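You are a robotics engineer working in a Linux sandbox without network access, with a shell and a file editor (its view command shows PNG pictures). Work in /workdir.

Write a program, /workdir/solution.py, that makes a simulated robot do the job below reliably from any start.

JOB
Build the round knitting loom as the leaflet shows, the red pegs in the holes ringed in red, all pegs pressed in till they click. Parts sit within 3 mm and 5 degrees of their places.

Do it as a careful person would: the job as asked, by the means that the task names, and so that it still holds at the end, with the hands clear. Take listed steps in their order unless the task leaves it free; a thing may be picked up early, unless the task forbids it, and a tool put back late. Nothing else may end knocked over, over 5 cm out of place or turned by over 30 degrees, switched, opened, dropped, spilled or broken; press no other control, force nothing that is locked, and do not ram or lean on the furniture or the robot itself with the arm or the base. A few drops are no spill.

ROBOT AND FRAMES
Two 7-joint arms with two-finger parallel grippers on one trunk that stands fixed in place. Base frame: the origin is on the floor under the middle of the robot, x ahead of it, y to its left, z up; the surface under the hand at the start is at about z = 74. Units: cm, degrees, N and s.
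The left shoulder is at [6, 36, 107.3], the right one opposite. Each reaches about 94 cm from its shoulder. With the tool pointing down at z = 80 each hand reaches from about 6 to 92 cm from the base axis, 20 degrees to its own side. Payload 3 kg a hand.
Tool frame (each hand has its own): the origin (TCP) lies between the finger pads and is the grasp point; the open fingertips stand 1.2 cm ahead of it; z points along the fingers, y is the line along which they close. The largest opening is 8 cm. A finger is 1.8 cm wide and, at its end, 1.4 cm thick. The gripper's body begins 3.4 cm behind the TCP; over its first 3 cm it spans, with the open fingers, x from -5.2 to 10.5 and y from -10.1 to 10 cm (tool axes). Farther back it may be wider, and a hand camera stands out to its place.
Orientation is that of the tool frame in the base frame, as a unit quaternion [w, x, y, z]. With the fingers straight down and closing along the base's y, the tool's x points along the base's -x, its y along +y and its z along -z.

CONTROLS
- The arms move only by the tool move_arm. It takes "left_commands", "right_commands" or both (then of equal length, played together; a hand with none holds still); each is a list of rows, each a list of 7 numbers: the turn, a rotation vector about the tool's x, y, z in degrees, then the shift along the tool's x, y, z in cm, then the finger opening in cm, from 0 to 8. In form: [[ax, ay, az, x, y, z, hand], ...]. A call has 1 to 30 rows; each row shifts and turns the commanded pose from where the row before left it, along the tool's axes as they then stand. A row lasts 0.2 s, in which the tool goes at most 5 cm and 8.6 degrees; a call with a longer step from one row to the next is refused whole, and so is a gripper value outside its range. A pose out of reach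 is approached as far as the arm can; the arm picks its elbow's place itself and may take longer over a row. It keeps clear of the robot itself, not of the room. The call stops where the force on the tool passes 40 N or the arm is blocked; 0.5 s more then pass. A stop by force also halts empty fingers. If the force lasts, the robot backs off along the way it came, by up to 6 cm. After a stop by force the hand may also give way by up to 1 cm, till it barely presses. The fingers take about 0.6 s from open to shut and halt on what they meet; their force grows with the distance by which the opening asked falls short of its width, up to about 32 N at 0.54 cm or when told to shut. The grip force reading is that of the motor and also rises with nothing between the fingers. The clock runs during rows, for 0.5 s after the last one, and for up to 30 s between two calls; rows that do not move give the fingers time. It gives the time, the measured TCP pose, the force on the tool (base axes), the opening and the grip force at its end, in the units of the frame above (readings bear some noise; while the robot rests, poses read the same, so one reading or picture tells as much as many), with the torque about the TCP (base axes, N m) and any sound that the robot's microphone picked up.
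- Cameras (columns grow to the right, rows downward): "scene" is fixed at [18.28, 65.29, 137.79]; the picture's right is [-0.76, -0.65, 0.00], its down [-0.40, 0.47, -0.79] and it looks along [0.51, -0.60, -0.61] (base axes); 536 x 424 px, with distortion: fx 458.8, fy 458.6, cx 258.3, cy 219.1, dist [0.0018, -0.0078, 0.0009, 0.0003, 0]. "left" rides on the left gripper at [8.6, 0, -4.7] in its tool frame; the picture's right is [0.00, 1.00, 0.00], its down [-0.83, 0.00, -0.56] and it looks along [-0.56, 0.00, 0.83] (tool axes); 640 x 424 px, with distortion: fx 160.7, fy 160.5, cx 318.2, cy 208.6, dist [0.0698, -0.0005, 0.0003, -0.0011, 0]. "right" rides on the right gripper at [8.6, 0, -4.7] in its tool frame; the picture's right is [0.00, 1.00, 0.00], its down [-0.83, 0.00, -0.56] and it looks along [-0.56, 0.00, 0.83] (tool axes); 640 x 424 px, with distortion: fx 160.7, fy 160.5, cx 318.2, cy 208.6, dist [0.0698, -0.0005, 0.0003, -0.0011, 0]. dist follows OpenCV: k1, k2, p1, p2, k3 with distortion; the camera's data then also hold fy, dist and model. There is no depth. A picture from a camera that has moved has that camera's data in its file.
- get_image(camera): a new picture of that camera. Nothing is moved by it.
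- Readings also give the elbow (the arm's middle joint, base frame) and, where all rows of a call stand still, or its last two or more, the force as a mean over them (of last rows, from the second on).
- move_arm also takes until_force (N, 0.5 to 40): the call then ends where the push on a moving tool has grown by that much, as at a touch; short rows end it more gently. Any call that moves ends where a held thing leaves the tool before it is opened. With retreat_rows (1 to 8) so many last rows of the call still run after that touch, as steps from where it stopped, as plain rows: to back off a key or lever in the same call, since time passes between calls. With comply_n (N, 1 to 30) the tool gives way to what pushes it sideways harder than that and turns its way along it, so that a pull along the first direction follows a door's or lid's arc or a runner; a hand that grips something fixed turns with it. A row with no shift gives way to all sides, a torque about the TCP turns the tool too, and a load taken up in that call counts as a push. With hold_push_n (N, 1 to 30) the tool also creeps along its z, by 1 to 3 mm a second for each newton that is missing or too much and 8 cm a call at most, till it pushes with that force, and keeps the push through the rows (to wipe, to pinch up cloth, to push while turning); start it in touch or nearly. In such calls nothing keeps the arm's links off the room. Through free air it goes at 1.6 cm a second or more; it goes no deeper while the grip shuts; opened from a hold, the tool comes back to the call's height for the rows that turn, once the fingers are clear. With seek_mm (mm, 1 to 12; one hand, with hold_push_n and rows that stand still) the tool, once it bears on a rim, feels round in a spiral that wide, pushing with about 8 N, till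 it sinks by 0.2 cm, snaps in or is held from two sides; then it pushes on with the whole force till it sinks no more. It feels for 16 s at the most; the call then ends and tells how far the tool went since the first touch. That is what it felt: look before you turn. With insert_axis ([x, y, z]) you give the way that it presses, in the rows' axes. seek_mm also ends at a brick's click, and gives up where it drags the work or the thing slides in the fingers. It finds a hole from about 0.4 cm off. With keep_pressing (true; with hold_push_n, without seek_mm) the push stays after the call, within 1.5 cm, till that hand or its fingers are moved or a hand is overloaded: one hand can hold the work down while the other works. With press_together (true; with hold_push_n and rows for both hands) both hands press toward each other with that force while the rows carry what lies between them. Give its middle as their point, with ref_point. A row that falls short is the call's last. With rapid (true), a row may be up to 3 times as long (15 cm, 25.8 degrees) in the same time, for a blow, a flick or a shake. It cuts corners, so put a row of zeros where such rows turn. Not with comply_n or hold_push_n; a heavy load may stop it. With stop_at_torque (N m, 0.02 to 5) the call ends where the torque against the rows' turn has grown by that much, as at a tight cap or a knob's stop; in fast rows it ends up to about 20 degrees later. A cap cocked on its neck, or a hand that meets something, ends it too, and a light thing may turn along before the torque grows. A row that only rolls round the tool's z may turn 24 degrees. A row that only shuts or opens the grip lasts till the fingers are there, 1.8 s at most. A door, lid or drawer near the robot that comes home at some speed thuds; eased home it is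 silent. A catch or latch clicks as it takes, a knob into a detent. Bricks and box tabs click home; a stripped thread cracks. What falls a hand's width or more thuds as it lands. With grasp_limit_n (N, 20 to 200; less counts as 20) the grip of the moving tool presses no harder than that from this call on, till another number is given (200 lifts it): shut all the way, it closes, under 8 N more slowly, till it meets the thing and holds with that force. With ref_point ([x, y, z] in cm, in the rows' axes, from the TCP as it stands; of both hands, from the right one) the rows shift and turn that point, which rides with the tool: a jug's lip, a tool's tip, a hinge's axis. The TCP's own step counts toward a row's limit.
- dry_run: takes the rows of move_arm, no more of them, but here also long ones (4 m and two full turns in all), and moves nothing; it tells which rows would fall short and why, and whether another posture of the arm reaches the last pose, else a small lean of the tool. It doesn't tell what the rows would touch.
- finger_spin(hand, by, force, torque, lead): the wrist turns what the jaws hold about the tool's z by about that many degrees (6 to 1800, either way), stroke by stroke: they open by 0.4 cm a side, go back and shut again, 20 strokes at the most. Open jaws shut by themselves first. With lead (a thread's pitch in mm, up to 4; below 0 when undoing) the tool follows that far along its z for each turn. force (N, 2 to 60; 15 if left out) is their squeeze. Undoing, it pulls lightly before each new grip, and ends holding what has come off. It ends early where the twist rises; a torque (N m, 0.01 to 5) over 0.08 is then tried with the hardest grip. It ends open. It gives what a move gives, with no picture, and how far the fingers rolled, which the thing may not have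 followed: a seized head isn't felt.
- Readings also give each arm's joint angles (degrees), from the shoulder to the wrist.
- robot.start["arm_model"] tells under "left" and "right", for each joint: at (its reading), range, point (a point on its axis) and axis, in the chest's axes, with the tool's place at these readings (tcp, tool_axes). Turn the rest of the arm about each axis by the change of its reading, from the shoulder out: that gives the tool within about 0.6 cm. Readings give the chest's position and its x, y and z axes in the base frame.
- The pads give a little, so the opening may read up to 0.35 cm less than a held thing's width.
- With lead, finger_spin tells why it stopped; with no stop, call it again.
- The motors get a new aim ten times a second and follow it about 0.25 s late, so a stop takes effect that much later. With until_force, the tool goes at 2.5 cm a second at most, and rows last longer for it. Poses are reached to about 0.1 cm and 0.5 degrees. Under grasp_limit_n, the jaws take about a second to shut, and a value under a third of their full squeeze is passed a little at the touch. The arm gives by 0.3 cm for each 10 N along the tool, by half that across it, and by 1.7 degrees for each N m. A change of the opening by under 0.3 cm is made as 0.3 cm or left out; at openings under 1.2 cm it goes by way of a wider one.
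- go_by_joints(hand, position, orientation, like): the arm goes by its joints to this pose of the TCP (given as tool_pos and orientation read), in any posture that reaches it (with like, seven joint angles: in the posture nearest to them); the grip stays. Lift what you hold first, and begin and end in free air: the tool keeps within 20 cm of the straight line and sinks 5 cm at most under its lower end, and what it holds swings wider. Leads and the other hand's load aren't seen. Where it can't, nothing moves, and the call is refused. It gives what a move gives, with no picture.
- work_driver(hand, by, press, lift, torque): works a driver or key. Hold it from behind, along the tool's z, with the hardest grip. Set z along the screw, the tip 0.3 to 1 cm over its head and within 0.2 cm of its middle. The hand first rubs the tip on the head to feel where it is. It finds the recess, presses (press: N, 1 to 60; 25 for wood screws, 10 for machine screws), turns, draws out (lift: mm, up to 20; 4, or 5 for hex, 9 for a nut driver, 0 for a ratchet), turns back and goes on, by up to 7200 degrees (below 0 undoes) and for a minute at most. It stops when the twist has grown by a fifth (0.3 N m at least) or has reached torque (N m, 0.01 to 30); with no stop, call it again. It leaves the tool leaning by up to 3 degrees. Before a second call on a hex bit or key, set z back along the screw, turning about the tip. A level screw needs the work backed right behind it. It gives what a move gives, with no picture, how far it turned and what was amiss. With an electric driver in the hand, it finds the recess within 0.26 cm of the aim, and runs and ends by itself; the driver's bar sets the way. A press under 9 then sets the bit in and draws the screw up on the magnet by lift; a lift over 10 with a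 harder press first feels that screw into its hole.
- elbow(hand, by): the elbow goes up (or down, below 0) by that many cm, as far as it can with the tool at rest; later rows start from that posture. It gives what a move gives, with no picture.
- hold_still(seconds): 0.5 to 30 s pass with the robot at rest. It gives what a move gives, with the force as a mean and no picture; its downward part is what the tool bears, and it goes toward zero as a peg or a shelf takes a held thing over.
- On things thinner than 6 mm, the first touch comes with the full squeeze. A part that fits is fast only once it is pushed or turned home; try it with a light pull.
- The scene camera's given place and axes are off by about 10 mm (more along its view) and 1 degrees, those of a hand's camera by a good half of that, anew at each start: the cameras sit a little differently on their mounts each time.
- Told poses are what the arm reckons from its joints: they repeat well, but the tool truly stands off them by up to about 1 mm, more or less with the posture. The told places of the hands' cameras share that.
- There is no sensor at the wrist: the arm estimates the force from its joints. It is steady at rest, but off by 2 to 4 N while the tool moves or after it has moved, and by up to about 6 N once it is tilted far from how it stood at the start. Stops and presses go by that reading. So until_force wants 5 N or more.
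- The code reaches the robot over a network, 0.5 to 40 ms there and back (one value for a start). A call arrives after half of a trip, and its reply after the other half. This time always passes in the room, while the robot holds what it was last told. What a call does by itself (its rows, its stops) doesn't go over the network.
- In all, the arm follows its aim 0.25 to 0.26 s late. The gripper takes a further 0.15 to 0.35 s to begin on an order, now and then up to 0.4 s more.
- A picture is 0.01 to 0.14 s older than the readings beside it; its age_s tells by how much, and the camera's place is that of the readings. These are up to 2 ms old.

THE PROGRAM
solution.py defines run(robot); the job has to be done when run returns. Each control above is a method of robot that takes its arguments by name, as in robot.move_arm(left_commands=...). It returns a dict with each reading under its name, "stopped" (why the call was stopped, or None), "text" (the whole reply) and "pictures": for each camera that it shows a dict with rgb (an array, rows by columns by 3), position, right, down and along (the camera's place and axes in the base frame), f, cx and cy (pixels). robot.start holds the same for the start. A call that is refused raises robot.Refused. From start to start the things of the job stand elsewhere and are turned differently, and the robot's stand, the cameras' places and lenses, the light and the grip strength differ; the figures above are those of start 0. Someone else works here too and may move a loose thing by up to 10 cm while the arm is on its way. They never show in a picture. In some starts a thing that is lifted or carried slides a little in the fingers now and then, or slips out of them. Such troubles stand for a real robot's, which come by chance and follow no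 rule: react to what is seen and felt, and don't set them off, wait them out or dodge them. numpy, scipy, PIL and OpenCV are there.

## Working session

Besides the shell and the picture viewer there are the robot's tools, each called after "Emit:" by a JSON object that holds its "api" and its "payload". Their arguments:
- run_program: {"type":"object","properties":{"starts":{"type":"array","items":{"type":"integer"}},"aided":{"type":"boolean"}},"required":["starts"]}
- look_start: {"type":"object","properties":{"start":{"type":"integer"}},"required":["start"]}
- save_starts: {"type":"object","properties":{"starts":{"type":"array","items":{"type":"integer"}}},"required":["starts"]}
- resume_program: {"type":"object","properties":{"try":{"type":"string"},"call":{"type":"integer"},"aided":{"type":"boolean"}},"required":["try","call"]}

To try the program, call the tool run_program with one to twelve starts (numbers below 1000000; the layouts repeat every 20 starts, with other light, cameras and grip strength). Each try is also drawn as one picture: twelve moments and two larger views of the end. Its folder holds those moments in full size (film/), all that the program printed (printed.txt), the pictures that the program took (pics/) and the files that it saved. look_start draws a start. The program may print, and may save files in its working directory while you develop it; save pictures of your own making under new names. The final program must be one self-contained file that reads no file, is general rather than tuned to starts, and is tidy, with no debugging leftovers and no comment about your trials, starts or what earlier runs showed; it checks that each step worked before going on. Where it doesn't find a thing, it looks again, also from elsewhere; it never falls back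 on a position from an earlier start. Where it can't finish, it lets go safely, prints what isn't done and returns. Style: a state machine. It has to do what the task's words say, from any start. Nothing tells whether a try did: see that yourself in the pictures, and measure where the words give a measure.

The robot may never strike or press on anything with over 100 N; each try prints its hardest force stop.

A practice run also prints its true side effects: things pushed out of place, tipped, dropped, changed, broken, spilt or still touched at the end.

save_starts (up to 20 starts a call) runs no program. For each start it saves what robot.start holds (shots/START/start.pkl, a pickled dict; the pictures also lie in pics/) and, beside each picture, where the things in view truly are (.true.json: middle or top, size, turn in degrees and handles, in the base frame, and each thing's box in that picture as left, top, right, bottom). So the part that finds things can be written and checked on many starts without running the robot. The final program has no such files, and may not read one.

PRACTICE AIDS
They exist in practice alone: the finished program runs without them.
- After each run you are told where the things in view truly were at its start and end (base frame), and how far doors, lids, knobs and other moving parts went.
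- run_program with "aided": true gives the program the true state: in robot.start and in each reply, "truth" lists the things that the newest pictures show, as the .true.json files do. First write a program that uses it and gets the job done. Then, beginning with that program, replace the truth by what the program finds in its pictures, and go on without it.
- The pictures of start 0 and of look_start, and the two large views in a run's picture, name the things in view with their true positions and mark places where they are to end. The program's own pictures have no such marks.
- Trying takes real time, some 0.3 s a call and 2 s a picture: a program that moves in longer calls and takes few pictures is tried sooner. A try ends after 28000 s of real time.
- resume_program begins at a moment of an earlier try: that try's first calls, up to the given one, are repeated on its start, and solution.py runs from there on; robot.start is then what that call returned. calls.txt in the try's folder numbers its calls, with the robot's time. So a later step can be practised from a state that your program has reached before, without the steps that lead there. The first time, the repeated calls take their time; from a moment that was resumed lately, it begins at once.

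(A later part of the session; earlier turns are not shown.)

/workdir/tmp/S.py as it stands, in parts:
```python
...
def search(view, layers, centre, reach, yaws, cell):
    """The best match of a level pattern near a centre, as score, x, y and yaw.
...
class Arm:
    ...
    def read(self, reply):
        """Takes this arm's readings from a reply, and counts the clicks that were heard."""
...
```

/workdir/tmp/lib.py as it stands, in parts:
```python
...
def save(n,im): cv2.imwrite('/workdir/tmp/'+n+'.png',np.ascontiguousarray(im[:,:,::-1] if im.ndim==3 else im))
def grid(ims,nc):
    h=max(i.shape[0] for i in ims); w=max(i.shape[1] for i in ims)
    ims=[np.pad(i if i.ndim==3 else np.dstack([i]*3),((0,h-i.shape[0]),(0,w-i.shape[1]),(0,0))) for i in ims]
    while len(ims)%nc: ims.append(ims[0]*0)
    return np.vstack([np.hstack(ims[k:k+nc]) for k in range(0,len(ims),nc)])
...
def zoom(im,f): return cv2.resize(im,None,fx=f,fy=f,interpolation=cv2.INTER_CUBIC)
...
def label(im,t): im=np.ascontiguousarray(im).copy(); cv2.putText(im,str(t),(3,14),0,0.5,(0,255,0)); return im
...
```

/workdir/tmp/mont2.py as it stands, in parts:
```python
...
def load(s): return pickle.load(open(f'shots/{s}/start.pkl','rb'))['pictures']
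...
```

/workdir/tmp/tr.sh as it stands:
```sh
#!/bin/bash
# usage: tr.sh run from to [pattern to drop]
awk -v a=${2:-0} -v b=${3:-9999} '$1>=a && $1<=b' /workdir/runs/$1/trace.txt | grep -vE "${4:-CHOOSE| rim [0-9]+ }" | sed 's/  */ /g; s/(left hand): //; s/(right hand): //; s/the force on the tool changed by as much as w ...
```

View /workdir/tmp/a2.png

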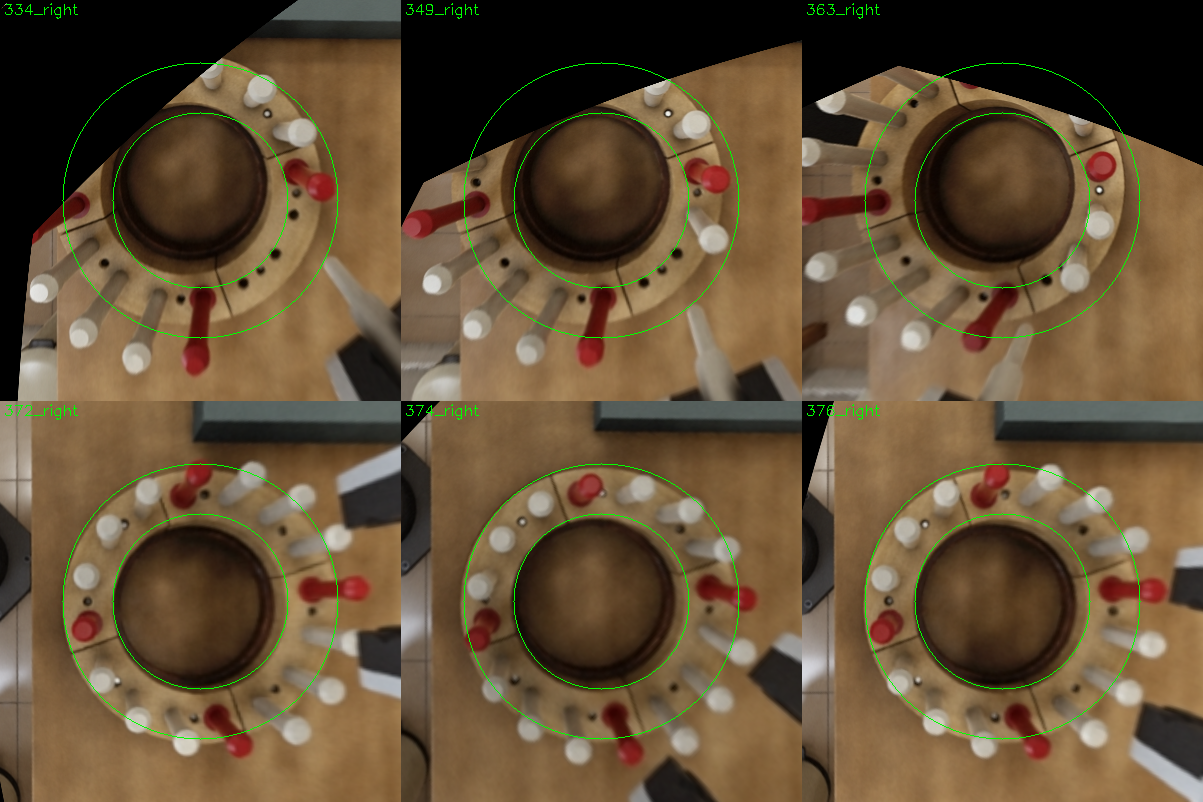

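```bash
cd /workdir; cat > tmp/a3.py <<'E'
from lib import *
ims=[]
for n in ['197_right','319_right','334_right','349_right','363_right']:
    im=cv2.imread(f'/workdir/runs/025_start2316/pics/{n}.png')[:,:,::-1].copy()
    ims.append(label(zoom(im[170:380,278:358],3.5),n))
save('a3',grid(ims,5))
E
cd tmp && python a3.py; sed -n 1,26p ../src/f_bench.py; sed -n 125,190p ../src/f_bench.py;  sed -n 229,255p ../src/f_bench.py
```

```text
# ---------------------------------------------------------------- what is known of the table

RIM_TOP = sector(RIM_RADII, RIM_HALF_ANGLE, 0.3) - (HOLE_CIRCLE, 0, 0)
PEG_HEAD = np.vstack([circle(0.75, 16), circle(0.35, 6)])

# A part: how wide the fingers open for it, the gaps that they show when they hold it, and points on it.
Part = collections.namedtuple("Part", "opening gaps body")
RING = Part(7.2, (4.5, 5.4), sector(RING_RADII, 180, 0.35))
RIM = Part(5.3, (3.5, 4.4), np.vstack([RIM_TOP[::2], RIM_TOP[::2] - RIM_HEIGHT * UP]))
PEG = Part(2.8, (1.0, 1.7), np.vstack([circle(0.65 if depth < PEG_LENGTH - PEG_STEM else 0.4, 6, -depth)
                                       for depth in np.linspace(0, PEG_LENGTH, 20)]))

# A peg that has fallen.
Stray = collections.namedtuple("Stray", "colour pose")

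HOLDER_PLACES = np.array([(HOLDER_PITCH * x, HOLDER_PITCH * y, HOLDER_PEG_TOP - HOLDER_Z)
                          for x in (-1.5, -0.5, 0.5, 1.5) for y in (-1.5, -0.5, 0.5, 1.5)])
LOOM_PLACES = polar(HOLE_CIRCLE, HOLE_ANGLES, SEATED_PEG_TOP - RING_Z)
DOWEL_TOPS = polar(HOLE_CIRCLE, 22.5 + 45 * np.arange(8), 1.2)
RIM_ENDS = np.array([RIM_MARKS[0].place, RIM_MARKS[-1].place])
OTHER_FACE = frame(-RIM_HEIGHT * UP, turn((180, 0, 0)))
RIM_SEATS = [level(*polar(HOLE_CIRCLE, 90 * quarter, RIM_HEIGHT), 90 * quarter) for quarter in range(4)]


            clouds += [carry(self.seat(quarter), RIM_TOP) for quarter in self.rims]
            clouds += [carry(self.in_loom(hole), PEG_HEAD) for hole in self.pegs]
        return Relief(np.vstack(clouds))

    def loom_marks(self):
        """The holes and the heads that the loom shows, as far as it is built."""
        marks = [RING_MARKS[hole] for hole in range(16) if hole // 4 not in self.rims]
        for quarter in self.rims:
            for mark, hole in zip(RIM_MARKS, (0, None, 1, 2, None, 3)):
                if hole is None or 4 * quarter + hole not in self.pegs:
                    marks.append(mark._replace(place=carry(RIM_SEATS[quarter], mark.place)))
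        return marks + [head_mark(LOOM_PLACES[hole], colour_for(hole)) for hole in self.pegs]

    def holder_marks(self):
        return [head_mark(top, self.stock[place]) if place in self.stock else Mark(top * (1, 1, 0), 0.43, hole_shade)
                for place, top in enumerate(HOLDER_PLACES)]

    def match(self, view, pose, marks):
        """Fits a level thing that is about where it was; gives its pose, the marks that agree and those in sight."""
        relief = self.relief()
        places = carry(pose, [mark.place for mark in marks])
        steep = norm((view.eye - places)[:, :2]) < 2.2 * (view.eye - places)[:, 2]
        seen = view.sample(places[None])[1][0]
        marks = [mark for mark, place, good in zip(marks, places, steep & seen)
                 if good and relief.in_sight(view.eye, place)]
        fitted, agreeing = fit(view, pose, marks, (0.3, 0.3, 0.05, 0, 0, 2.0), (0.6, 0.3))
        print('   follow', agreeing, '/', len(marks), np.round(fitted[:3, 3], 2), round(bearing(fitted[:, 0]), 1))  #D
        return level(*fitted[:2, 3], pose[2, 3], bearing(fitted[:, 0])), agreeing, len(marks)

    def follow_loom(self, view):
        """Brings the loom's pose up to date; tells whether the picture bears it out."""
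        pose, agreeing, expected = self.match(view, self.loom, self.loom_marks())
        found = agreeing >= max(4, 0.5 * expected)
        self.loom = pose if found else self.loom
        return found

    def loom_is_gone(self, view):
        """Whether a picture that shows little of the loom speaks against its being where it was."""
        _, agreeing, expected = self.match(view, self.loom, self.loom_marks())
        return expected >= 5 and agreeing < 0.41 * expected

    def follow_holder(self, view):
        pose, agreeing, expected = self.match(view, self.holder, self.holder_marks())
        found = agreeing >= max(4, 0.5 * expected)
        self.holder = pose if found else self.holder
        return found

    def find_loom(self, view, near, reach):
        """Finds the loom anew, as far as it is built."""
        layers = mark_layers(self.loom_marks(), RING_Z)
        if self.rims:
            reds = [carry(RIM_SEATS[quarter], RIM_MARKS[0].place + circle(0.85, 8)) for quarter in self.rims]
            layers.append((RING_Z + RIM_HEIGHT, redness, np.vstack(reds), 0.2))
        alike = 22.5 if not self.rims else 90.0 if len(self.rims) == 4 and len(self.pegs) in (0, 4, 16) else 360.0
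        yaws = bearing(self.loom[:, 0]) + np.arange(-alike / 2, alike / 2, 1.5)
        score, x, y, yaw = search(view, layers, near, reach, yaws, 0.14)
        print('   find loom', round(score, 2), x, y, yaw)  #D
        before, self.loom = self.loom, level(x, y, RING_Z, yaw)
        if score < 0.5 or not self.follow_loom(view):
            self.loom = before
            return False
        if not self.rims:
            self.loom = along_grain([view], self.loom)
        return True

    def fit_loose_rim(self, view, guess):
def find_holder(view, near, reach):
    """The pose of the peg holder, by its outline and then by its pegs and empty holes, or None."""
    slab = find_slab(view, HOLDER_HALF, HOLDER_Z, near, reach)
    if slab is None:
        return None
    layers = [(HOLDER_PEG_TOP - HEAD_DEPTH, head_evidence, HOLDER_PLACES, 1.0),
              (HOLDER_Z, hole_evidence, HOLDER_PLACES, 1.0)]
    score, x, y, yaw = search(view, layers, slab[:3, 3], 2.0, bearing(slab[:, 0]) + np.arange(-8, 8.1), 0.1)
    print('   holder', round(score, 2))  #D
    return level(x, y, HOLDER_Z, yaw)


def head_colour(view, pose, top):
    """The colour of the peg whose head is at a place, or None if no head shows there."""
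    tone, _ = view.sample(carry(pose, top + circle(0.3, 8))[None])
    colour = "red" if redness(tone).mean() > 0.5 else "white"
    bright = colour == "red" or whiteness(tone).mean() > 0.5
    return colour if bright and spot(view, pose, head_mark(top, colour), 0.35) is not None else None


def mark_layers(marks, base):
    """Layers for a search, from the marks of a level thing."""
    groups = collections.defaultdict(list)
    for mark in marks:
        evidence = hole_evidence if mark.shade is hole_shade else head_evidence
        groups[base + round(mark.place[2], 1), evidence].append(mark.place)
    return [(*key, np.array(places), len(places) / len(marks)) for key, places in groups.items()]
```

View /workdir/tmp/a3.png

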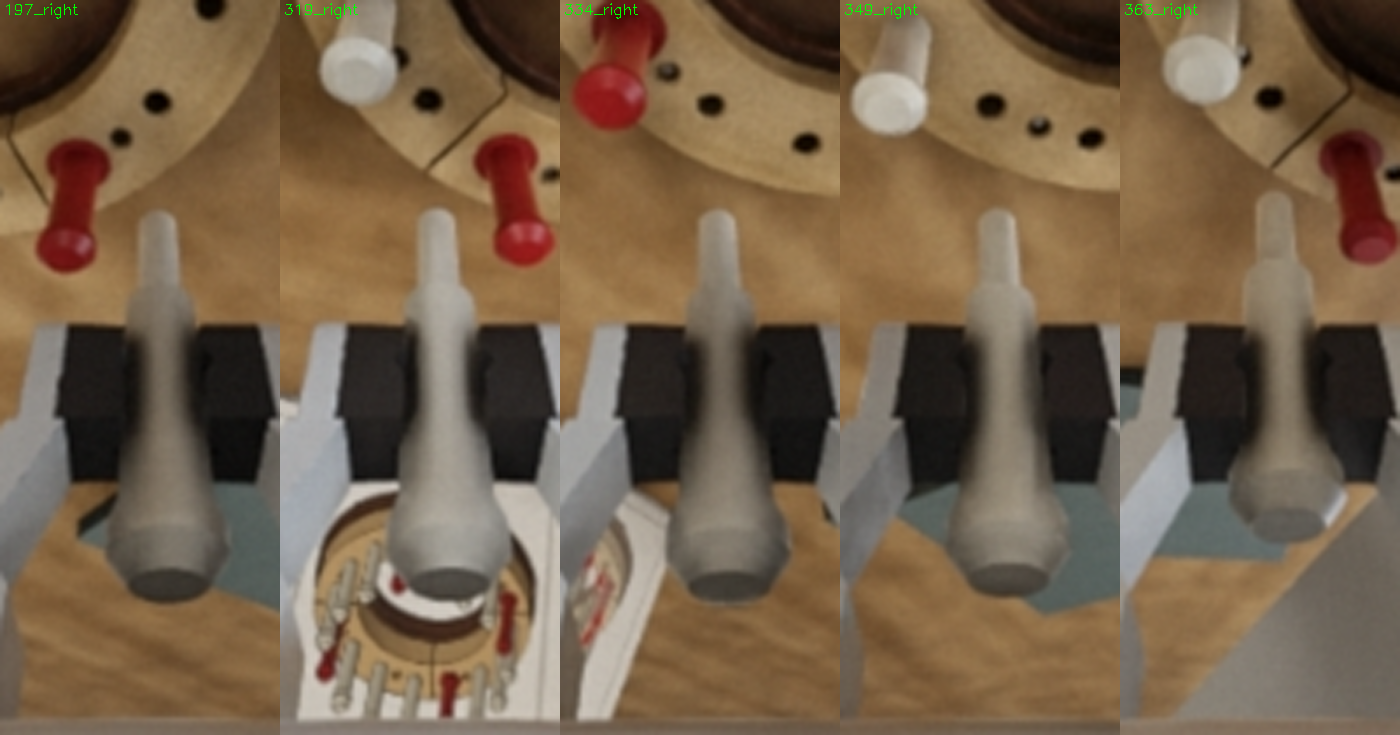

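Emit:
{"api": "run_program", "payload": {"starts": [2316]}}

```text
start 2316: the program ran to its end; ended at 523 s after 331 calls; force stops 0; side effects: none; picture: runs/027_start2316/film.png
truly, at the start (base frame, cm): loom base ring middle [65.6, 18.0, 75.4], turned -64.0 degrees; quarter rim middle [52.8, 46.4, 76.0], turned -77.0 degrees; quarter rim middle [59.7, 48.0, 76.0], turned -77.0 degrees; quarter rim middle [66.5, 49.7, 76.0], turned -77.0 degrees; quarter rim middle [73.3, 51.3, 76.0], turned -77.0 degrees; loom peg middle [60.6, -3.6, 77.9], turned -89.0 degrees; loom peg middle [65.4, -3.5, 77.9], turned -89.0 degrees; loom peg middle [70.2, -3.5, 77.9], turned -89.0 degrees; loom peg middle [75.0, -3.4, 77.9], turned -89.0 degrees; loom peg middle [75.0, -8.2, 77.9], turned -89.0 degrees; loom peg middle [60.6, -8.4, 77.9], turned -89.0 degrees; loom peg middle [65.4, -8.3, 77.9], turned -89.0 degrees; loom peg middle [70.2, -8.3, 77.9], turned -89.0 degrees; loom peg middle [70.3, -13.1, 77.9], turned -89.0 degrees; loom peg middle [75.1, -13.0, 77.9], turned -89.0 degrees; loom peg middle [60.7, -13.2, 77.9], turned -89.0 degrees
truly, at the end (base frame, cm): loom base ring middle [56.6, 12.0, 75.4], turned -65.0 degrees; quarter rim middle [63.4, 15.2, 76.5], turned -65.0 degrees; quarter rim middle [59.8, 5.1, 76.5], turned -155.0 degrees; quarter rim middle [53.4, 18.8, 76.5], turned 25.0 degrees; quarter rim middle [49.8, 8.7, 76.5], turned 115.0 degrees; loom peg middle [48.2, 13.2, 78.1], turned -69.0 degrees; loom peg middle [58.7, 3.7, 78.2], turned -139.0 degrees; loom peg middle [64.9, 14.0, 78.1], turned -139.0 degrees; loom peg middle [61.0, 19.2, 78.1], turned -79.0 degrees; loom peg middle [65.0, 10.7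, 78.1], turned -70.0 degrees; loom peg middle [49.3, 16.3, 78.2], turned 50.0 degrees; loom peg middle [49.8, 6.9, 78.2], turned -51.0 degrees; loom peg middle [61.7, 5.1, 78.1], turned -49.0 degrees; loom peg middle [55.4, 3.5, 78.2], turned -69.0 degrees; loom peg middle [63.4, 17.0, 78.2], turned -90.0 degrees; loom peg middle [51.6, 18.8, 78.2], turned -139.0 degrees
 331 Done: the loom is built.
```

```bash
cd /workdir; cat > tmp/slid.py <<'E'
import pickle,glob,re,numpy as np,sys
np.set_printoptions(precision=2,suppress=True,linewidth=200)
tot=0
for f in sorted(glob.glob('/workdir/runs/%s/trace.txt'%sys.argv[1])):
    lines=open(f).read().splitlines(); L=None
    for k,l in enumerate(lines):
        m=re.search(r'^\s*(\d+)\s+held peg (\S+) head \[(.*?)\]',l)
        if not m: continue
        tot+=1
        h=np.array(m.group(3).split(),float)
        if abs(h[2])<0.25: continue
        c=int(m.group(1))
        if L is None:
            try: L=pickle.load(open(f.replace('trace.txt','rec.pkl'),'rb'))
            except Exception: break
        fol=[re.search(r'\[(.*?)\]',x).group(1).split()[:2] for x in lines[k+1:k+40] if ' follow ' in x and '75.' in x.split('[')[1]]
        d=np.array(fol[1],float)-np.array(fol[0],float) if len(fol)>1 else None
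        print(f.split('/')[-2],c,'head',h,'loom moved',d)
        print('      ',' | '.join('%s g%.2f z%.2f %s%s'%(i,L[i][2]['right_finger_gap'],L[i][2]['right_tool_pos'][2],np.round(L[i][2]['right_ft_force']).astype(int),' '+str(L[i][2].get('heard'))[:8] if L[i][2].get('heard') else '') for i in range(c+2,min(c+7,len(L))) if 't' in L[i][2] and 'right_finger_gap' in L[i][2]))
print(tot)
E
python tmp/slid.py '0[12]*' 2>&1 | cut -c1-260 | head -90
```

```text
010_start40 217 head [-0.23 -0.21 -0.84] loom moved [ 0.03 -0.04]
       219 g1.21 z82.64 [-1 -2  0] | 220 g1.21 z82.72 [-3  3  8] | 221 g1.21 z85.16 [ 1 -2 -1] | 222 g1.21 z87.74 [ 0 -2  0]
010_start40 223 head [-0.65 -0.21 -0.4 ] loom moved [-0.16 -0.24]
       225 g1.21 z82.82 [ 0 -2  0] | 226 g1.21 z82.85 [3 0 7] | 227 g1.21 z85.33 [-1 -1 -1] | 228 g1.21 z88.20 [ 0 -2 -2]
010_start40 235 head [ 0.15 -0.06 -0.92] loom moved [-0.08  0.04]
       237 g1.21 z83.06 [ 1 -2 -1] | 238 g1.22 z82.93 [-3 -5 18] | 239 g1.21 z82.96 [ 1 -2  0] | 240 g2.81 z82.97 [ 1 -2 -1] | 241 g2.81 z87.47 [ 1 -2 -2]
010_start40 286 head [-0.44 -0.06 -0.35] loom moved [0. 0.]
       288 g1.21 z82.42 [ 0 -1  0] | 289 g1.21 z80.82 [ 1 -2  2] | 290 g1.21 z80.03 [-4 -8 18] snap | 291 g1.21 z80.04 [ 0 -4  4] | 292 g2.77 z80.03 [ 2 -4  3]
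010_start40 335 head [-0.41 -0.04 -0.63] loom moved [-0.01  0.  ]
       337 g1.22 z81.29 [-1 -2 -2] | 338 g1.22 z80.04 [-4 -5  9] snap | 339 g1.22 z80.04 [ 0 -2 -1] | 340 g2.83 z80.18 [ 0 -2  1] | 341 g2.83 z84.75 [-1 -2 -1]
010_start41 264 head [-0.01  0.19 -0.72] loom moved [0.   0.01]
       266 g1.25 z83.17 [-2 -2  3] | 267 g1.25 z82.57 [-1 -2  3] | 268 g1.25 z85.57 [-2 -1  1] | 269 g1.25 z87.01 [ 0 -1  1]
011_start47 262 head [-0.22 -0.04 -0.4 ] loom moved [0.04 0.01]
       264 g1.22 z82.25 [0 1 1] | 265 g1.22 z80.72 [-1 -1  1] | 266 g1.22 z79.95 [-6 -5 18] snap | 267 g1.22 z79.96 [ 0 -2  2] | 268 g2.83 z79.96 [ 0 -2  0]
011_start49 106 head [-0.03  0.01 -0.29] loom moved [ 0.06 -0.02]
       108 g1.22 z80.92 [1 0 2] | 109 g1.22 z79.73 [-2 -1 14] snap | 110 g1.22 z79.73 [3 3 0] | 111 g2.83 z79.72 [1 0 0] | 112 g2.83 z84.22 [ 1 -2  0]
011_start49 120 head [ 0.06 -0.05 -0.48] loom moved [0. 0.]
       122 g1.22 z82.15 [ 1 -2 -1] | 123 g1.22 z80.68 [ 0 -1  0] | 124 g1.22 z79.91 [-4 -4 14] snap | 125 g1.22 z79.91 [ 0 -1  2] | 126 g2.77 z79.92 [ 3 -2  0]
011_start49 195 head [-0.03  0.08 -0.26] loom moved [0.01 0.04]
       197 g1.22 z81.74 [0 0 1] | 198 g1.22 z80.12 [2 0 1] | 199 g1.22 z79.46 [-1 -3  9] snap | 200 g1.22 z79.45 [2 0 2] | 201 g2.83 z79.45 [2 0 1]
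011_start49 311 head [-0.14  0.01 -0.43] loom moved [-0.02 -0.03]
       313 g1.22 z80.96 [ 0 -1  3] | 314 g1.22 z79.88 [-4 -1 13] snap | 315 g1.22 z79.88 [1 3 3] | 316 g2.83 z79.75 [ 0  0 -1] | 317 g2.83 z84.17 [ 2  0 -1]
011_start58 250 head [-0.18  0.01 -0.45] loom moved [0.   0.02]
       252 g1.24 z80.89 [ 2 -3  4] | 253 g1.24 z79.90 [-2 -7 22] snap | 254 g1.24 z79.90 [ 1 -1  4] | 255 g2.84 z79.89 [0 1 2] | 256 g2.84 z84.29 [-1  1  1]
012_start66 269 head [-0.21 -0.02 -0.32] loom moved [ 0.04 -0.08]
       271 g1.25 z81.98 [-2 -1 -1] | 272 g1.25 z80.60 [1 0 0] | 273 g1.25 z79.83 [-4 -2 12] snap | 274 g1.25 z79.83 [-1  0  0] | 275 g2.83 z79.83 [0 0 0]
012_start66 298 head [-0.31  0.03 -0.32] loom moved [0. 0.]
       300 g1.22 z80.95 [ 1 -3  1] | 301 g1.22 z80.72 [-2 -1  0] | 302 g1.22 z80.70 [-2 -1  1] | 303 g1.22 z83.62 [ 0  0 -6] | 304 g1.22 z87.24 [ 1  0 -6]
013_start66 189 head [ 0.    0.02 -0.39] loom moved [0.07 0.04]
       191 g1.22 z81.01 [ 2 -3  4] | 192 g1.22 z79.90 [-4 -7 17] snap | 193 g1.22 z79.91 [ 1 -3  2] | 194 g2.83 z79.88 [ 0 -1  1] | 195 g2.83 z84.37 [1 0 0]
016_start100 231 head [ 0.    0.   -0.62] loom moved [-0.05 -0.02]
       233 g1.25 z81.07 [ 4 -3  3] | 234 g1.23 z80.01 [-3 -5 15] snap | 235 g1.23 z80.01 [ 0 -1  2] | 236 g2.83 z80.00 [0 0 1] | 237 g2.83 z84.45 [ 0  0 -1]
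016_start101 217 head [ 0.01 -0.03 -0.57] loom moved [-0.01  0.02]
       219 g1.24 z81.00 [0 0 2] | 220 g1.24 z79.90 [-3 -1 10] snap | 221 g1.24 z79.90 [-2  0  2] | 222 g2.84 z79.84 [-1  0 -1] | 223 g2.84 z84.28 [-1 -1 -2]
016_start101 231 head [-0.   -0.02 -0.56] loom moved [-0.09  0.02]
       233 g1.24 z81.11 [0 2 2] | 234 g1.24 z79.98 [-4 -1 12] snap | 235 g1.24 z79.99 [-1  1  0] | 236 g2.84 z79.98 [-2 -2  0] | 237 g2.84 z84.55 [ 1  0 -1]
016_start101 259 head [ 0.   -0.01 -0.56] loom moved [-0.15  0.04]
       261 g1.24 z81.03 [-1  0 -1] | 262 g1.24 z79.91 [-6 -1 14] snap | 263 g1.24 z79.91 [-2  2  2] | 264 g2.84 z79.80 [0 2 0] | 265 g2.84 z84.21 [ 0  1 -1]
016_start101 301 head [ 0.01 -0.   -0.57] loom moved [ 0.02 -0.05]
       303 g1.24 z81.21 [1 1 1] | 304 g1.24 z79.97 [-4 -1 13] snap | 305 g1.24 z79.98 [-1  0 -1] | 306 g2.84 z79.97 [-1  0 -2] | 307 g2.84 z84.45 [ 0  1 -2]
016_start102 194 head [ 0.   -0.   -0.45] loom moved [0.07 0.02]
       196 g1.23 z81.01 [ 0 -3  4] | 197 g1.23 z79.94 [-3 -3 14] snap | 198 g1.23 z79.94 [ 0 -1  2] | 199 g2.83 z79.93 [-1 -1  1] | 200 g2.83 z84.42 [-1 -2  1]
016_start102 292 head [-0.01  0.   -0.55] loom moved [ 0.01 -0.03]
       294 g1.23 z81.04 [ 2 -2  6] | 295 g1.23 z79.92 [-4 -4 16] snap | 296 g1.23 z79.93 [ 1 -1  0] | 297 g2.83 z79.89 [ 0 -1  1] | 298 g2.83 z84.34 [ 0 -2  2]
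016_start103 202 head [ 0.    0.01 -0.28] loom moved [-0.01  0.02]
       204 g1.22 z80.78 [-3 -2  2] | 205 g1.22 z79.69 [-6 -4 12] snap | 206 g1.22 z79.69 [ 0 -1  0] | 207 g2.81 z79.69 [ 1 -1 -1] | 208 g2.81 z84.16 [ 1 -1 -1]
016_start104 293 head [ 0.   -0.03 -0.43] loom moved [-0.05 -0.01]
       295 g1.22 z80.89 [1 1 0] | 296 g1.22 z79.87 [-2 -2 12] snap | 297 g1.22 z79.87 [2 2 0] | 298 g2.83 z79.87 [0 0 0] | 299 g2.83 z84.40 [ 2  1 -2]
016_start105 298 head [ 0.    0.03 -0.56] loom moved [0.03 0.  ]
       300 g1.24 z80.96 [0 0 3] | 301 g1.24 z79.90 [-3 -4 13] snap | 302 g1.24 z79.90 [ 1 -1  4] | 303 g2.84 z79.78 [0 0 1] | 304 g2.84 z84.25 [-1  0  1]
017_start112 191 head [-0.    0.   -0.57] loom moved [ 0.03 -0.1 ]
       193 g1.21 z81.33 [-1 -1 -1] | 194 g1.21 z79.99 [-4 -6 11] snap | 195 g1.21 z80.00 [ 0 -2  0] | 196 g2.82 z80.01 [-1 -4  0] | 197 g2.82 z84.64 [ 0 -1  2]
017_start115 154 head [ 0.01  0.03 -0.41] loom moved [-0.17 -0.06]
       156 g1.22 z80.92 [ 0 -2  2] | 157 g1.22 z79.83 [-5 -5 15] snap | 158 g1.22 z79.83 [ 1 -3  3] | 159 g2.82 z79.83 [0 0 0] | 160 g2.82 z84.38 [-1  1  0]
017_start115 182 head [ 0.   -0.01 -0.35] loom moved [0.01 0.01]
       184 g1.22 z80.90 [-2 -2  2] | 185 g1.22 z79.83 [-5 -2 14] snap | 186 g1.22 z79.83 [-4 -1  2] | 187 g2.82 z79.83 [-2  1  0] | 188 g2.82 z84.28 [-1  0  0]
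017_start117 264 head [-0.    0.01 -0.46] loom moved [ 0.02 -0.04]
       266 g1.22 z80.97 [-1 -2  3] | 267 g1.22 z79.83 [-2 -3 17] snap | 268 g1.22 z79.83 [0 0 2] | 269 g2.84 z79.82 [0 0 2] | 270 g2.84 z84.28 [-1  0  1]
017_start117 292 head [-0.    0.04 -0.46] loom moved [ 0.01 -0.02]
       294 g1.22 z80.94 [-2 -3  3] | 295 g1.22 z79.81 [-7 -4 15] snap | 296 g1.22 z79.81 [-2 -1  4] | 297 g2.84 z79.79 [-2 -2  1] | 298 g2.84 z84.34 [-2  0  0]
017_start117 334 head [ 0.    0.   -0.58] loom moved [0. 0.]
       336 g1.22 z81.08 [-2 -1  4] | 337 g1.22 z79.93 [-4 -4 13] snap | 338 g1.22 z79.93 [-1 -1  3] | 339 g2.78 z79.92 [2 1 2] | 340 g2.84 z84.15 [-1 -1 -4]
020_start169 290 head [-0.01  0.03 -0.4 ] loom moved [-0.04  0.02]
       292 g1.21 z81.08 [0 0 2] | 293 g1.24 z79.88 [-3 -1 14] snap | 294 g1.24 z79.88 [1 0 0] | 295 g2.82 z79.88 [ 1 -1 -1] | 296 g2.82 z84.42 [ 0 -1 -2]
024_start186 129 head [ 0.    0.04 -0.61] loom moved [ 0.08 -0.09]
       131 g1.22 z81.11 [ 0 -2  3] | 132 g1.22 z79.98 [-5 -4 17] snap | 133 g1.22 z79.98 [-1 -1  0] | 134 g2.82 z79.98 [0 0 0] | 135 g2.82 z84.47 [ 0 -1  0]
024_start189 200 head [-0.01  0.02 -0.42] loom moved [-0.03  0.04]
       202 g1.23 z80.91 [0 1 3] | 203 g1.25 z79.77 [-4 -1 14] snap | 204 g1.23 z79.77 [1 1 1] | 205 g2.84 z79.76 [1 1 0] | 206 g2.84 z84.25 [ 0 -1 -1]
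024_start192 250 head [-0.01  0.02 -0.54] loom moved [ 0.03 -0.02]
       252 g1.23 z81.06 [ 2 -1  3] | 253 g1.23 z79.92 [ 0 -5 16] snap | 254 g1.23 z79.93 [1 0 1] | 255 g2.82 z79.92 [ 0  1 -1] | 256 g2.82 z84.43 [1 1 1]
1104
```

```bash
cd /workdir; tmp/tr.sh 011_start49 95 345 'CHOOSE|PICK|gripped|SEAT' | grep -E "held peg|follow.* 75\.|FIND|find" | awk '{print}' | cut -c1-110 | head -50; cat > tmp/moved.py <<'E'
import pickle,glob,re,numpy as np,sys
np.set_printoptions(precision=2,suppress=True,linewidth=200)
for f in sorted(glob.glob('/workdir/runs/%s/trace.txt'%sys.argv[1])):
    lines=open(f).read().splitlines(); prev=None
    for k,l in enumerate(lines):
        m=re.search(r'^\s*(\d+)\s+held peg (\S+) head \[(.*?)\]',l)
        if not m: continue
        h=np.array(m.group(3).split(),float)
        fol=[(x.split()[2:5],np.array(re.search(r'\[(.*?)\]',x).group(1).split()[:2],float)) for x in lines[k+1:k+3] if ' follow ' in x and ' 75.' in x.split('[')[1]]
        if not fol: continue
        if prev is not None:
            d=fol[0][1]-prev[1]; lost='FIND_LOOM' in ''.join(lines[k:k+4])
            if np.hypot(*d)>0.3 or lost: print(f.split('/')[-2],m.group(1),'moved',d,'lost' if lost else '','previous peg',prev[0],prev[2])
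        prev=(m.group(1),fol[0][1],h)
E
python tmp/moved.py '0[12]*'
```

```text
 95 follow 20 / 22 [64.32 2.27 75.68] 95.2
 95 FIND_PEGS
 106 held peg 0.99 head [-0.03 0.01 -0.29] tip [ 0.01 0.01 -0.29]
 106 follow 16 / 16 [64.36 2.34 75.63] 94.6
 120 held peg 0.99 head [ 0.06 -0.05 -0.48] tip [ 0.12 -0.05 -0.48]
 120 follow 22 / 22 [64.42 2.32 75.62] 94.5
 135 held peg 0.99 head [ 0.03 0.02 -0. ] tip [0.08 0.02 0. ]
 135 follow 0 / 18 [64.42 2.32 75.7 ] 94.5
 135 FIND_LOOM
 137 find loom 0.99 63.435683058868214 2.87959234633243 94.5099731346751
 137 follow 21 / 22 [63.36 2.88 75.7 ] 94.8
 139 held peg 0.99 head [ 0. -0.01 0. ] tip [-0. -0.01 -0. ]
 139 follow 17 / 18 [63.4 2.86 75.72] 94.7
 153 held peg 0.96 head [ 0.01 0.01 -0.05] tip [ 0.07 0.01 -0.05]
 153 follow 15 / 16 [63.41 2.9 75.72] 94.7
 167 held peg 0.68 head [-0.01 0.04 0.02] tip [-0.16 0.04 0.03]
 167 follow 18 / 22 [63.38 2.9 75.68] 94.8
 181 held peg 0.66 head [-0.13 0.01 0.05] tip [-0.13 0.01 0.05]
 181 follow 15 / 17 [63.4 2.9 75.68] 94.8
 195 held peg 0.63 head [-0.03 0.08 -0.26] tip [ 0.11 0.08 -0.26]
 195 follow 16 / 18 [63.39 2.91 75.69] 94.9
 210 held peg 0.52 head [ 0.06 -0. -0.19] tip [ 0.08 -0. -0.19]
 210 follow 15 / 15 [63.4 2.95 75.69] 94.9
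 225 held peg 0.63 head [-0.16 0.03 0.05] tip [-0.12 0.03 0.05]
 225 follow 13 / 19 [63.41 2.93 75.67] 94.7
 239 held peg 0.55 head [-1.1 -0.01 0. ] tip [-0.15 -0.01 0.07]
 239 follow 15 / 21 [63.42 2.96 75.68] 94.5
 254 held peg 0.62 head [-0.14 0.02 0.18] tip [-0.18 0.02 0.18]
 254 follow 10 / 17 [63.23 3.24 75.72] 93.6
 268 held peg 0.82 head [-0.03 -0. 0.02] tip [-0.07 -0. 0.03]
 268 follow 15 / 21 [63.16 3.2 75.75] 93.3
 282 held peg 0.84 head [-0.08 -0. -0. ] tip [-0.04 -0. 0. ]
 282 follow 13 / 16 [63.18 3.22 75.66] 93.4
 296 held peg 0.78 head [-0.07 0.04 0.06] tip [-0.07 0.04 0.06]
 296 follow 12 / 15 [63.15 3.2 75.7 ] 93.5
 311 held peg 0.85 head [-0.14 0.01 -0.43] tip [-0.06 0.01 -0.43]
 311 follow 13 / 16 [63.2 3.19 75.7 ] 93.4
 325 held peg 0.77 head [-0.17 0.01 0.02] tip [-0.19 0.01 0.03]
 325 follow 11 / 18 [63.18 3.16 75.8 ] 93.2
 333 follow 23 / 24 [63.18 3.17 75.73] 93.4
010_start40 301 moved [0. 0.] lost previous peg 286 [-0.44 -0.06 -0.35]
010_start40 305 moved [-0.76  0.19]  previous peg 301 [-0.08  0.   -0.  ]
010_start41 264 moved [-0.05  0.3 ]  previous peg 258 [-0.1   0.08  0.02]
011_start43 297 moved [ 0.02 -0.33]  previous peg 283 [-0.11  0.   -0.  ]
011_start49 135 moved [0. 0.] lost previous peg 120 [ 0.06 -0.05 -0.48]
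011_start49 139 moved [-1.02  0.54]  previous peg 135 [ 0.03  0.02 -0.  ]
011_start49 254 moved [-0.19  0.28]  previous peg 239 [-1.1  -0.01  0.  ]
012_start66 305 moved [0. 0.] lost previous peg 298 [-0.31  0.03 -0.32]
012_start68 111 moved [-0.27  0.42]  previous peg 97 [ 0.01  0.01 -0.  ]
012_start68 125 moved [-0.36 -0.23]  previous peg 111 [ 0.08  0.02 -0.  ]
012_start68 139 moved [ 0.22 -0.38]  previous peg 125 [ 0.03  0.02 -0.  ]
012_start68 157 moved [0.41 0.27]  previous peg 139 [ 0.03 -0.   -0.  ]
012_start71 310 moved [ 0.01 -0.05] lost previous peg 296 [-0.17 -0.01 -0.01]
012_start76 209 moved [-0.04 -0.02] lost previous peg 195 [-0.02 -0.02  0.14]
012_start76 213 moved [0.   0.04] lost previous peg 209 [-0.33 -0.02  0.13]
012_start76 223 moved [0.15 0.43] lost previous peg 217 [-0.01  0.   -0.  ]
013_start72 306 moved [ 0.03 -0.04] lost previous peg 292 [-0.   -0.01  0.02]
014_start83 343 moved [ 0.35 -0.6 ]  previous peg 302 [0.   0.02 0.06]
017_start112 205 moved [ 0.03 -0.1 ] lost previous peg 191 [-0.    0.   -0.57]
017_start112 209 moved [0.79 0.47]  previous peg 205 [-0.   -0.   -0.02]
024_start185 142 moved [ 0.22 -0.24]  previous peg 128 [-0.01 -0.04  0.03]
024_start185 170 moved [-0.2   0.23]  previous peg 156 [ 0.01 -0.04  0.03]
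```

```bash
cd /workdir; cat src/d1_marks.py; sed -n 27,40p src/f_bench.py; sed -n 64,105p src/f_bench.py; grep -n "def viewpoint" -A22 src/g_plan.py; grep -n "def peg_yaws" -A22 src/g_plan.py;  grep -n "def plan_peg" -A30 src/g_plan.py
```

```text
# ---------------------------------------------------------------- finding and measuring

def ramp(value, zero, one):
    return np.clip((value - zero) / (one - zero), 0, 1)


# Measures of evidence take a table of tones and the size of its cells, and give about 1 for a good match.

def redness(tone, cell=None):
    return ramp(tone[..., 0], 0.2, 0.4)


def walnut(tone, cell=None):
    return ramp(tone[..., 0], 0.02, 0.1) * ramp(tone[..., 2], -0.05, -0.3) * ramp(tone[..., 1], -0.3, -0.2)


def slate(tone, cell=None):
    return ramp(tone[..., 0], -0.1, -0.18) * ramp(tone[..., 1], -0.1, -0.22) * ramp(tone[..., 2], 0.45, 0.15)


def whiteness(tone, cell=None):
    return ramp(tone[..., 1], -0.12, -0.24) * ramp(tone[..., 2], -0.15, 0.15)


def hole_evidence(tone, cell):
    return cv2.dilate(disc_match(hole_shade(tone), 0.42, cell), np.ones((3, 3), np.uint8))


def head_evidence(tone, cell):
    return np.maximum(disc_match(white_shade(tone), 0.8, cell), disc_match(red_shade(tone), 0.8, cell))


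# Shades are grey pictures in which one kind of round mark is bright.

def hole_shade(tone):
    return -np.exp(tone[..., 0] + tone[..., 2])


def white_shade(tone):
    return np.exp(tone[..., 2] - tone[..., 1])


def red_shade(tone):
    return 0.5 + np.exp(tone[..., 2]) * np.maximum(np.expm1(tone[..., 0]), 0)


def disc_match(shade, radius, cell):
    """How much each place looks like the middle of a disc that stands out, from -1 to 1."""
    disc = ramp(norm(square_grid(1.55 * radius, cell)), radius + 0.1, radius - 0.1).astype(np.float32)
    shade = cv2.copyMakeBorder(shade.astype(np.float32), *[len(disc) // 2] * 4, cv2.BORDER_REPLICATE)
    mean = cv2.blur(shade, disc.shape)
    spread = np.sqrt(np.maximum(cv2.blur(shade * shade, disc.shape) - mean * mean, 0))
    match = cv2.filter2D(shade, -1, (disc - disc.mean()) / (disc.std() * disc.size))
    inner = slice(len(disc) // 2, -(len(disc) // 2))
    return (match / np.hypot(spread, 0.04 * np.abs(mean) + 1e-3))[inner, inner]


def search(view, layers, centre, reach, yaws, cell):
    """The best match of a level pattern near a centre, as score, x, y and yaw.

    A layer of the pattern is a height, a measure of evidence, points and their total weight.
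    """
    extent = max(norm(points[:, :2]).max() for _, _, points, _ in layers) + cell
    size = round(extent / cell)
    maps = {}
    for height, evidence, _, _ in layers:
        if (height, evidence) not in maps:
            tone, seen = view.patch(frame((*centre[:2], height)), (round(reach / cell) + size) * cell, cell)
            maps[height, evidence] = np.float32(evidence(tone, cell) * seen)
    best = (-np.inf, 0.0, 0.0, 0.0)
    for yaw in yaws:
        kernels = {key: np.zeros((2 * size + 1,) * 2, np.float32) for key in maps}
        for height, evidence, points, weight in layers:
            cells = np.round(points @ turn((0, 0, -yaw)) / cell).astype(int) + size
            np.add.at(kernels[height, evidence], (cells[:, 1], cells[:, 0]), weight / len(points))
        total = sum(cv2.matchTemplate(maps[key], kernels[key], cv2.TM_CCORR) for key in maps)
        _, score, _, place = cv2.minMaxLoc(total)
        best = max(best, (score, *(centre[:2] + cell * (np.array(place) - len(total) // 2)), yaw))
    return best


# A round mark on a thing, such as a hole or a peg's head, with its place in the thing's frame.
Mark = collections.namedtuple("Mark", "place radius shade")


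def spot(view, pose, mark, slack):
    """The pixel at which a round mark shows near its expected place, or None."""
    cell = mark.radius / 9
    at = pose @ frame(mark.place)
    tone, seen = view.patch(at, slack + 1.55 * mark.radius, cell)
    match = disc_match(mark.shade(tone), mark.radius, cell)
    away = norm(square_grid(slack + 1.55 * mark.radius, cell))
    seen = cv2.erode(np.uint8(seen), np.ones((19, 19), np.uint8)) > 0
    row, column = np.unravel_index(np.where(seen & (away <= slack), match, -1).argmax(), match.shape)
    near = match[row - 1:row + 2, column - 1:column + 2]
    if near.shape != (3, 3) or not seen[row, column] or not 0.55 < near[1, 1] == near.max():
        return None
    fine = [(a - c) / (2 * (a - 2 * b + c) - 1e-9) for a, b, c in (near[1], near[:, 1])]
    return view.project(carry(at, (*(cell * (np.array([column, row]) + fine - len(match) // 2)), 0.0)))


def spot_all(view, pose, marks, slack):
    """The places and the pixels of those marks that show, and how vague they are beside a small hole."""
    found = [(mark, spot(view, pose, mark, slack)) for mark in marks]
    found = [(*mark.place, *pixel, max(mark.radius / 0.43, 1.0)) for mark, pixel in found if pixel is not None]
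    return np.hsplit(np.reshape(found, (-1, 6)), [3, 5])


def fit(view, start, marks, leeway, slacks):
    """Moves a pose until its marks meet the picture; gives the pose and how many marks agree.

    leeway tells how far the pose is expected to be off along and about each of its axes.
    """
    leeway, step, agreeing = np.array(leeway, float), np.zeros(6), 0
    for slack in slacks:
        places, pixels, vagueness = spot_all(view, nudged(start, step * leeway), marks, slack)
        if len(places) < 2:
            return start, 0

        def misses(step):
            return (view.project(carry(nudged(start, step * leeway), places)) - pixels) / vagueness

        for loss, scale in (("soft_l1", 3.0), ("cauchy", 2.0)):
            step = least_squares(lambda step: np.r_[misses(step).ravel() / 0.3, step], step,
                                 loss=loss, f_scale=scale).x
        agreeing = int(np.sum(norm(misses(step)) < 1.2))
    return nudged(start, step * leeway), agreeing
def colour_for(hole):
    """Each rim has the red ring round its first hole."""
    return "white" if hole % 4 else "red"


def head_mark(top, colour):
    return Mark(top - HEAD_DEPTH * UP, 0.8, red_shade if colour == "red" else white_shade)


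class Relief:
    """The height of the highest thing at each place on the table."""

    CELL, CORNER, SHAPE = 0.2, np.array([20.0, -80.0]), (550, 850)


class Bench:
    """Where the things on the table are, and how far the loom is built."""

    def __init__(self):
        self.edge = self.leaflet = self.mat = self.holder = self.loom = None
        self.loose_rims, self.strays = [], []
        self.stock = dict.fromkeys(range(16))  # the colour at each place of the holder that is taken
        self.rims = set()  # the quarters that have their rim
        self.pegs, self.clicked = set(), set()  # the holes that have their peg, and those where it has clicked

    def phase(self):
        return "rims" if len(self.rims) < 4 else "pegs"

    def seat(self, quarter):
        return self.loom @ RIM_SEATS[quarter]

    def off_seat(self, rim, quarter):
        """How far a rim's outer holes are from where they belong on a quarter."""
        return norm(carry(rim, RIM_ENDS) - carry(self.seat(quarter), RIM_ENDS)).max()

    def in_loom(self, hole, yaw=0.0):
        return level(*carry(self.loom, LOOM_PLACES[hole]), yaw)

    def in_holder(self, place, yaw=0.0):
        return level(*carry(self.holder, HOLDER_PLACES[place]), yaw)

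    def forget_stock(self):
        """Counts every place of the holder as taken, by a peg of unknown colour."""
        self.stock = dict.fromkeys(range(16))

    def next_hole(self, colour):
        return min(hole for hole in range(16) if hole not in self.pegs and colour_for(hole) == colour)

    def wanted(self):
        """How many pegs of each colour the loom still lacks."""
        return collections.Counter(colour_for(hole) for hole in range(16) if hole not in self.pegs)

    def missing(self):
        """The colours of which the holder has too few, red first."""
        return sorted(self.wanted() - collections.Counter(self.stock.values()))

5:def viewpoint(arm, relief, target, height, back, turned=0.0):
6-    """A pose that puts the camera above a target and behind it, as near as the arm can."""
7-    hand, heading = hand_points(arm.opening), bearing(target - SHOULDER[arm.side])
8-    options = itertools.product(range(0, 37, 2), (0, 20, -20, 40, -40), (0, 5, 10))
9-    for farther, swerve, higher in sorted(options, key=lambda option: option[0] + abs(option[1]) / 4 + option[2]):
10-        yaw = heading + turned + swerve
11-        axes = tool_axes(yaw, CAMERA_TILT - 8 - math.degrees(math.atan2(back + farther, height + higher)))
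12-        pose = frame(target + polar(-back - farther, yaw, height + higher) - axes @ CAMERA_PLACE, axes)
13-        if arm.reaches(pose, 1.5) and relief.clearance(pose, hand) > 2.5:
14-            return pose
15-    return None
16-
17-
18-def route(arm, relief, goal, points):
19-    """Poses that lead the hand up, across and down to a goal, within reach and without touching anything."""
20-    def raised(pose, z, back=0.0):
21-        return shifted(pose, (-back, 0, max(z - pose[2, 3], 0)))
22-
23-    best = (-np.inf, None)
24-    for back, lift in sorted(itertools.product((0, 8, 16), range(0, 23, 2)), key=sum):
25-        z = min(arm.aim[2, 3], goal[2, 3]) + lift
26-        corners = [raised(arm.aim, z), raised(arm.aim, z, back), raised(goal, z, back), raised(goal, z)]
27-        room = min(min(relief.clearance(pose, points), spare_reach(arm.side, pose) + 0.3)
175:def peg_yaws(arm, relief, top, grip, carrying):
176-    """The yaws at which the hand can work on an upright peg, each with a cost.
177-
178-    A peg that is to be taken should be in sight; one that is carried should have no other behind its tip.
179-    """
180-    hand, wide = hand_points(PEG.opening), hand_points(PEG.opening + 1.0)
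181-    beside_tip = [(0, y, -depth) for y in (-0.9, -0.4, 0.4, 0.9) for depth in (4.5, 5.5, 6.5, 7.3)]
182-    costs = {}
183-    for yaw in range(0, 360, 10):
184-        peg = level(*top[:3, 3], yaw)
185-        if not can_work(arm, relief, peg @ grip, hand):
186-            continue
187-        raised = shifted(peg, PEG_HOVER * UP)
188-        eye = carry(raised @ grip, CAMERA_PLACE)
189-        if carrying:
190-            behind = [eye + ray * (peg[2, 3] - 4.0 - eye[2]) / ray[2] for ray in carry(raised, beside_tip) - eye]
191-            hidden = 3 * np.mean([not relief.in_sight(eye, point) for point in behind]) ** 0.5
192-        else:
193-            hidden = 2 * (not relief.in_sight(eye, peg[:3, 3]))
194-        twist = abs(twist_of(arm.side, peg @ grip) - twist_of(arm.side, arm.pose))
195-        cramped = int(relief.clearance(peg @ grip, wide) < 0.1) + int(spare_twist(arm.side, peg @ grip) < 25)
196-        costs[yaw] = hidden + cramped + twist / 200
197-    return costs
200:def plan_peg(arm, bench, colour):
201-    """Which peg of the holder to take, at which yaw and by which grip, so that it also goes into its hole."""
202-    places = sorted((place for place in bench.stock if bench.stock[place] == colour),
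203-                    key=lambda place: norm(bench.in_holder(place)[:3, 3] - SHOULDER[arm.side]))
204-    for lean in (0, 5, 9, 14, 20, 26):
205-        grip = frame(-PEG_GRIP_DEPTH * UP, tool_axes(0, lean))
206-        if peg_yaws(arm, bench.relief(), bench.in_loom(bench.next_hole(colour)), grip, True):
207-            for place in places:
208-                yaws = peg_yaws(arm, bench.relief(but_place=place), bench.in_holder(place), grip, False)
209-                if yaws:
210-                    print('   plan peg', colour, place, lean, min(yaws, key=yaws.get))  #D
211-                    return place, min(yaws, key=yaws.get), grip
212-    return None
213-
214-
215-def plan_stow(arm, bench, grip):
216-    """An empty place of the holder and a yaw at which a peg can be stood in it by a grip, or None."""
217-    relief, hand = bench.relief(), hand_points(PEG.opening)
218-    options = []
219-    for place, yaw in itertools.product(set(range(16)) - set(bench.stock), range(0, 360, 10)):
220-        pose = bench.in_holder(place, yaw) @ grip
221-        if can_work(arm, relief, pose, hand):
222-            ahead = (pose[:3, 3] - SHOULDER[arm.side]) * (1, 1, 0)
223-            outward = pose[:3, 2] @ ahead / norm(ahead)
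224-            options.append((abs(twist_of(arm.side, pose)) / 400 - outward, place, yaw))
225-    return min(options)[1:] if options else None
226-
227-
228-def plan_stray(arm, bench, stray):
229-    """A grip on a fallen peg by which it can also be stood in the holder, or None."""
230-    def cost(lean, roll, depth, shallow):
```

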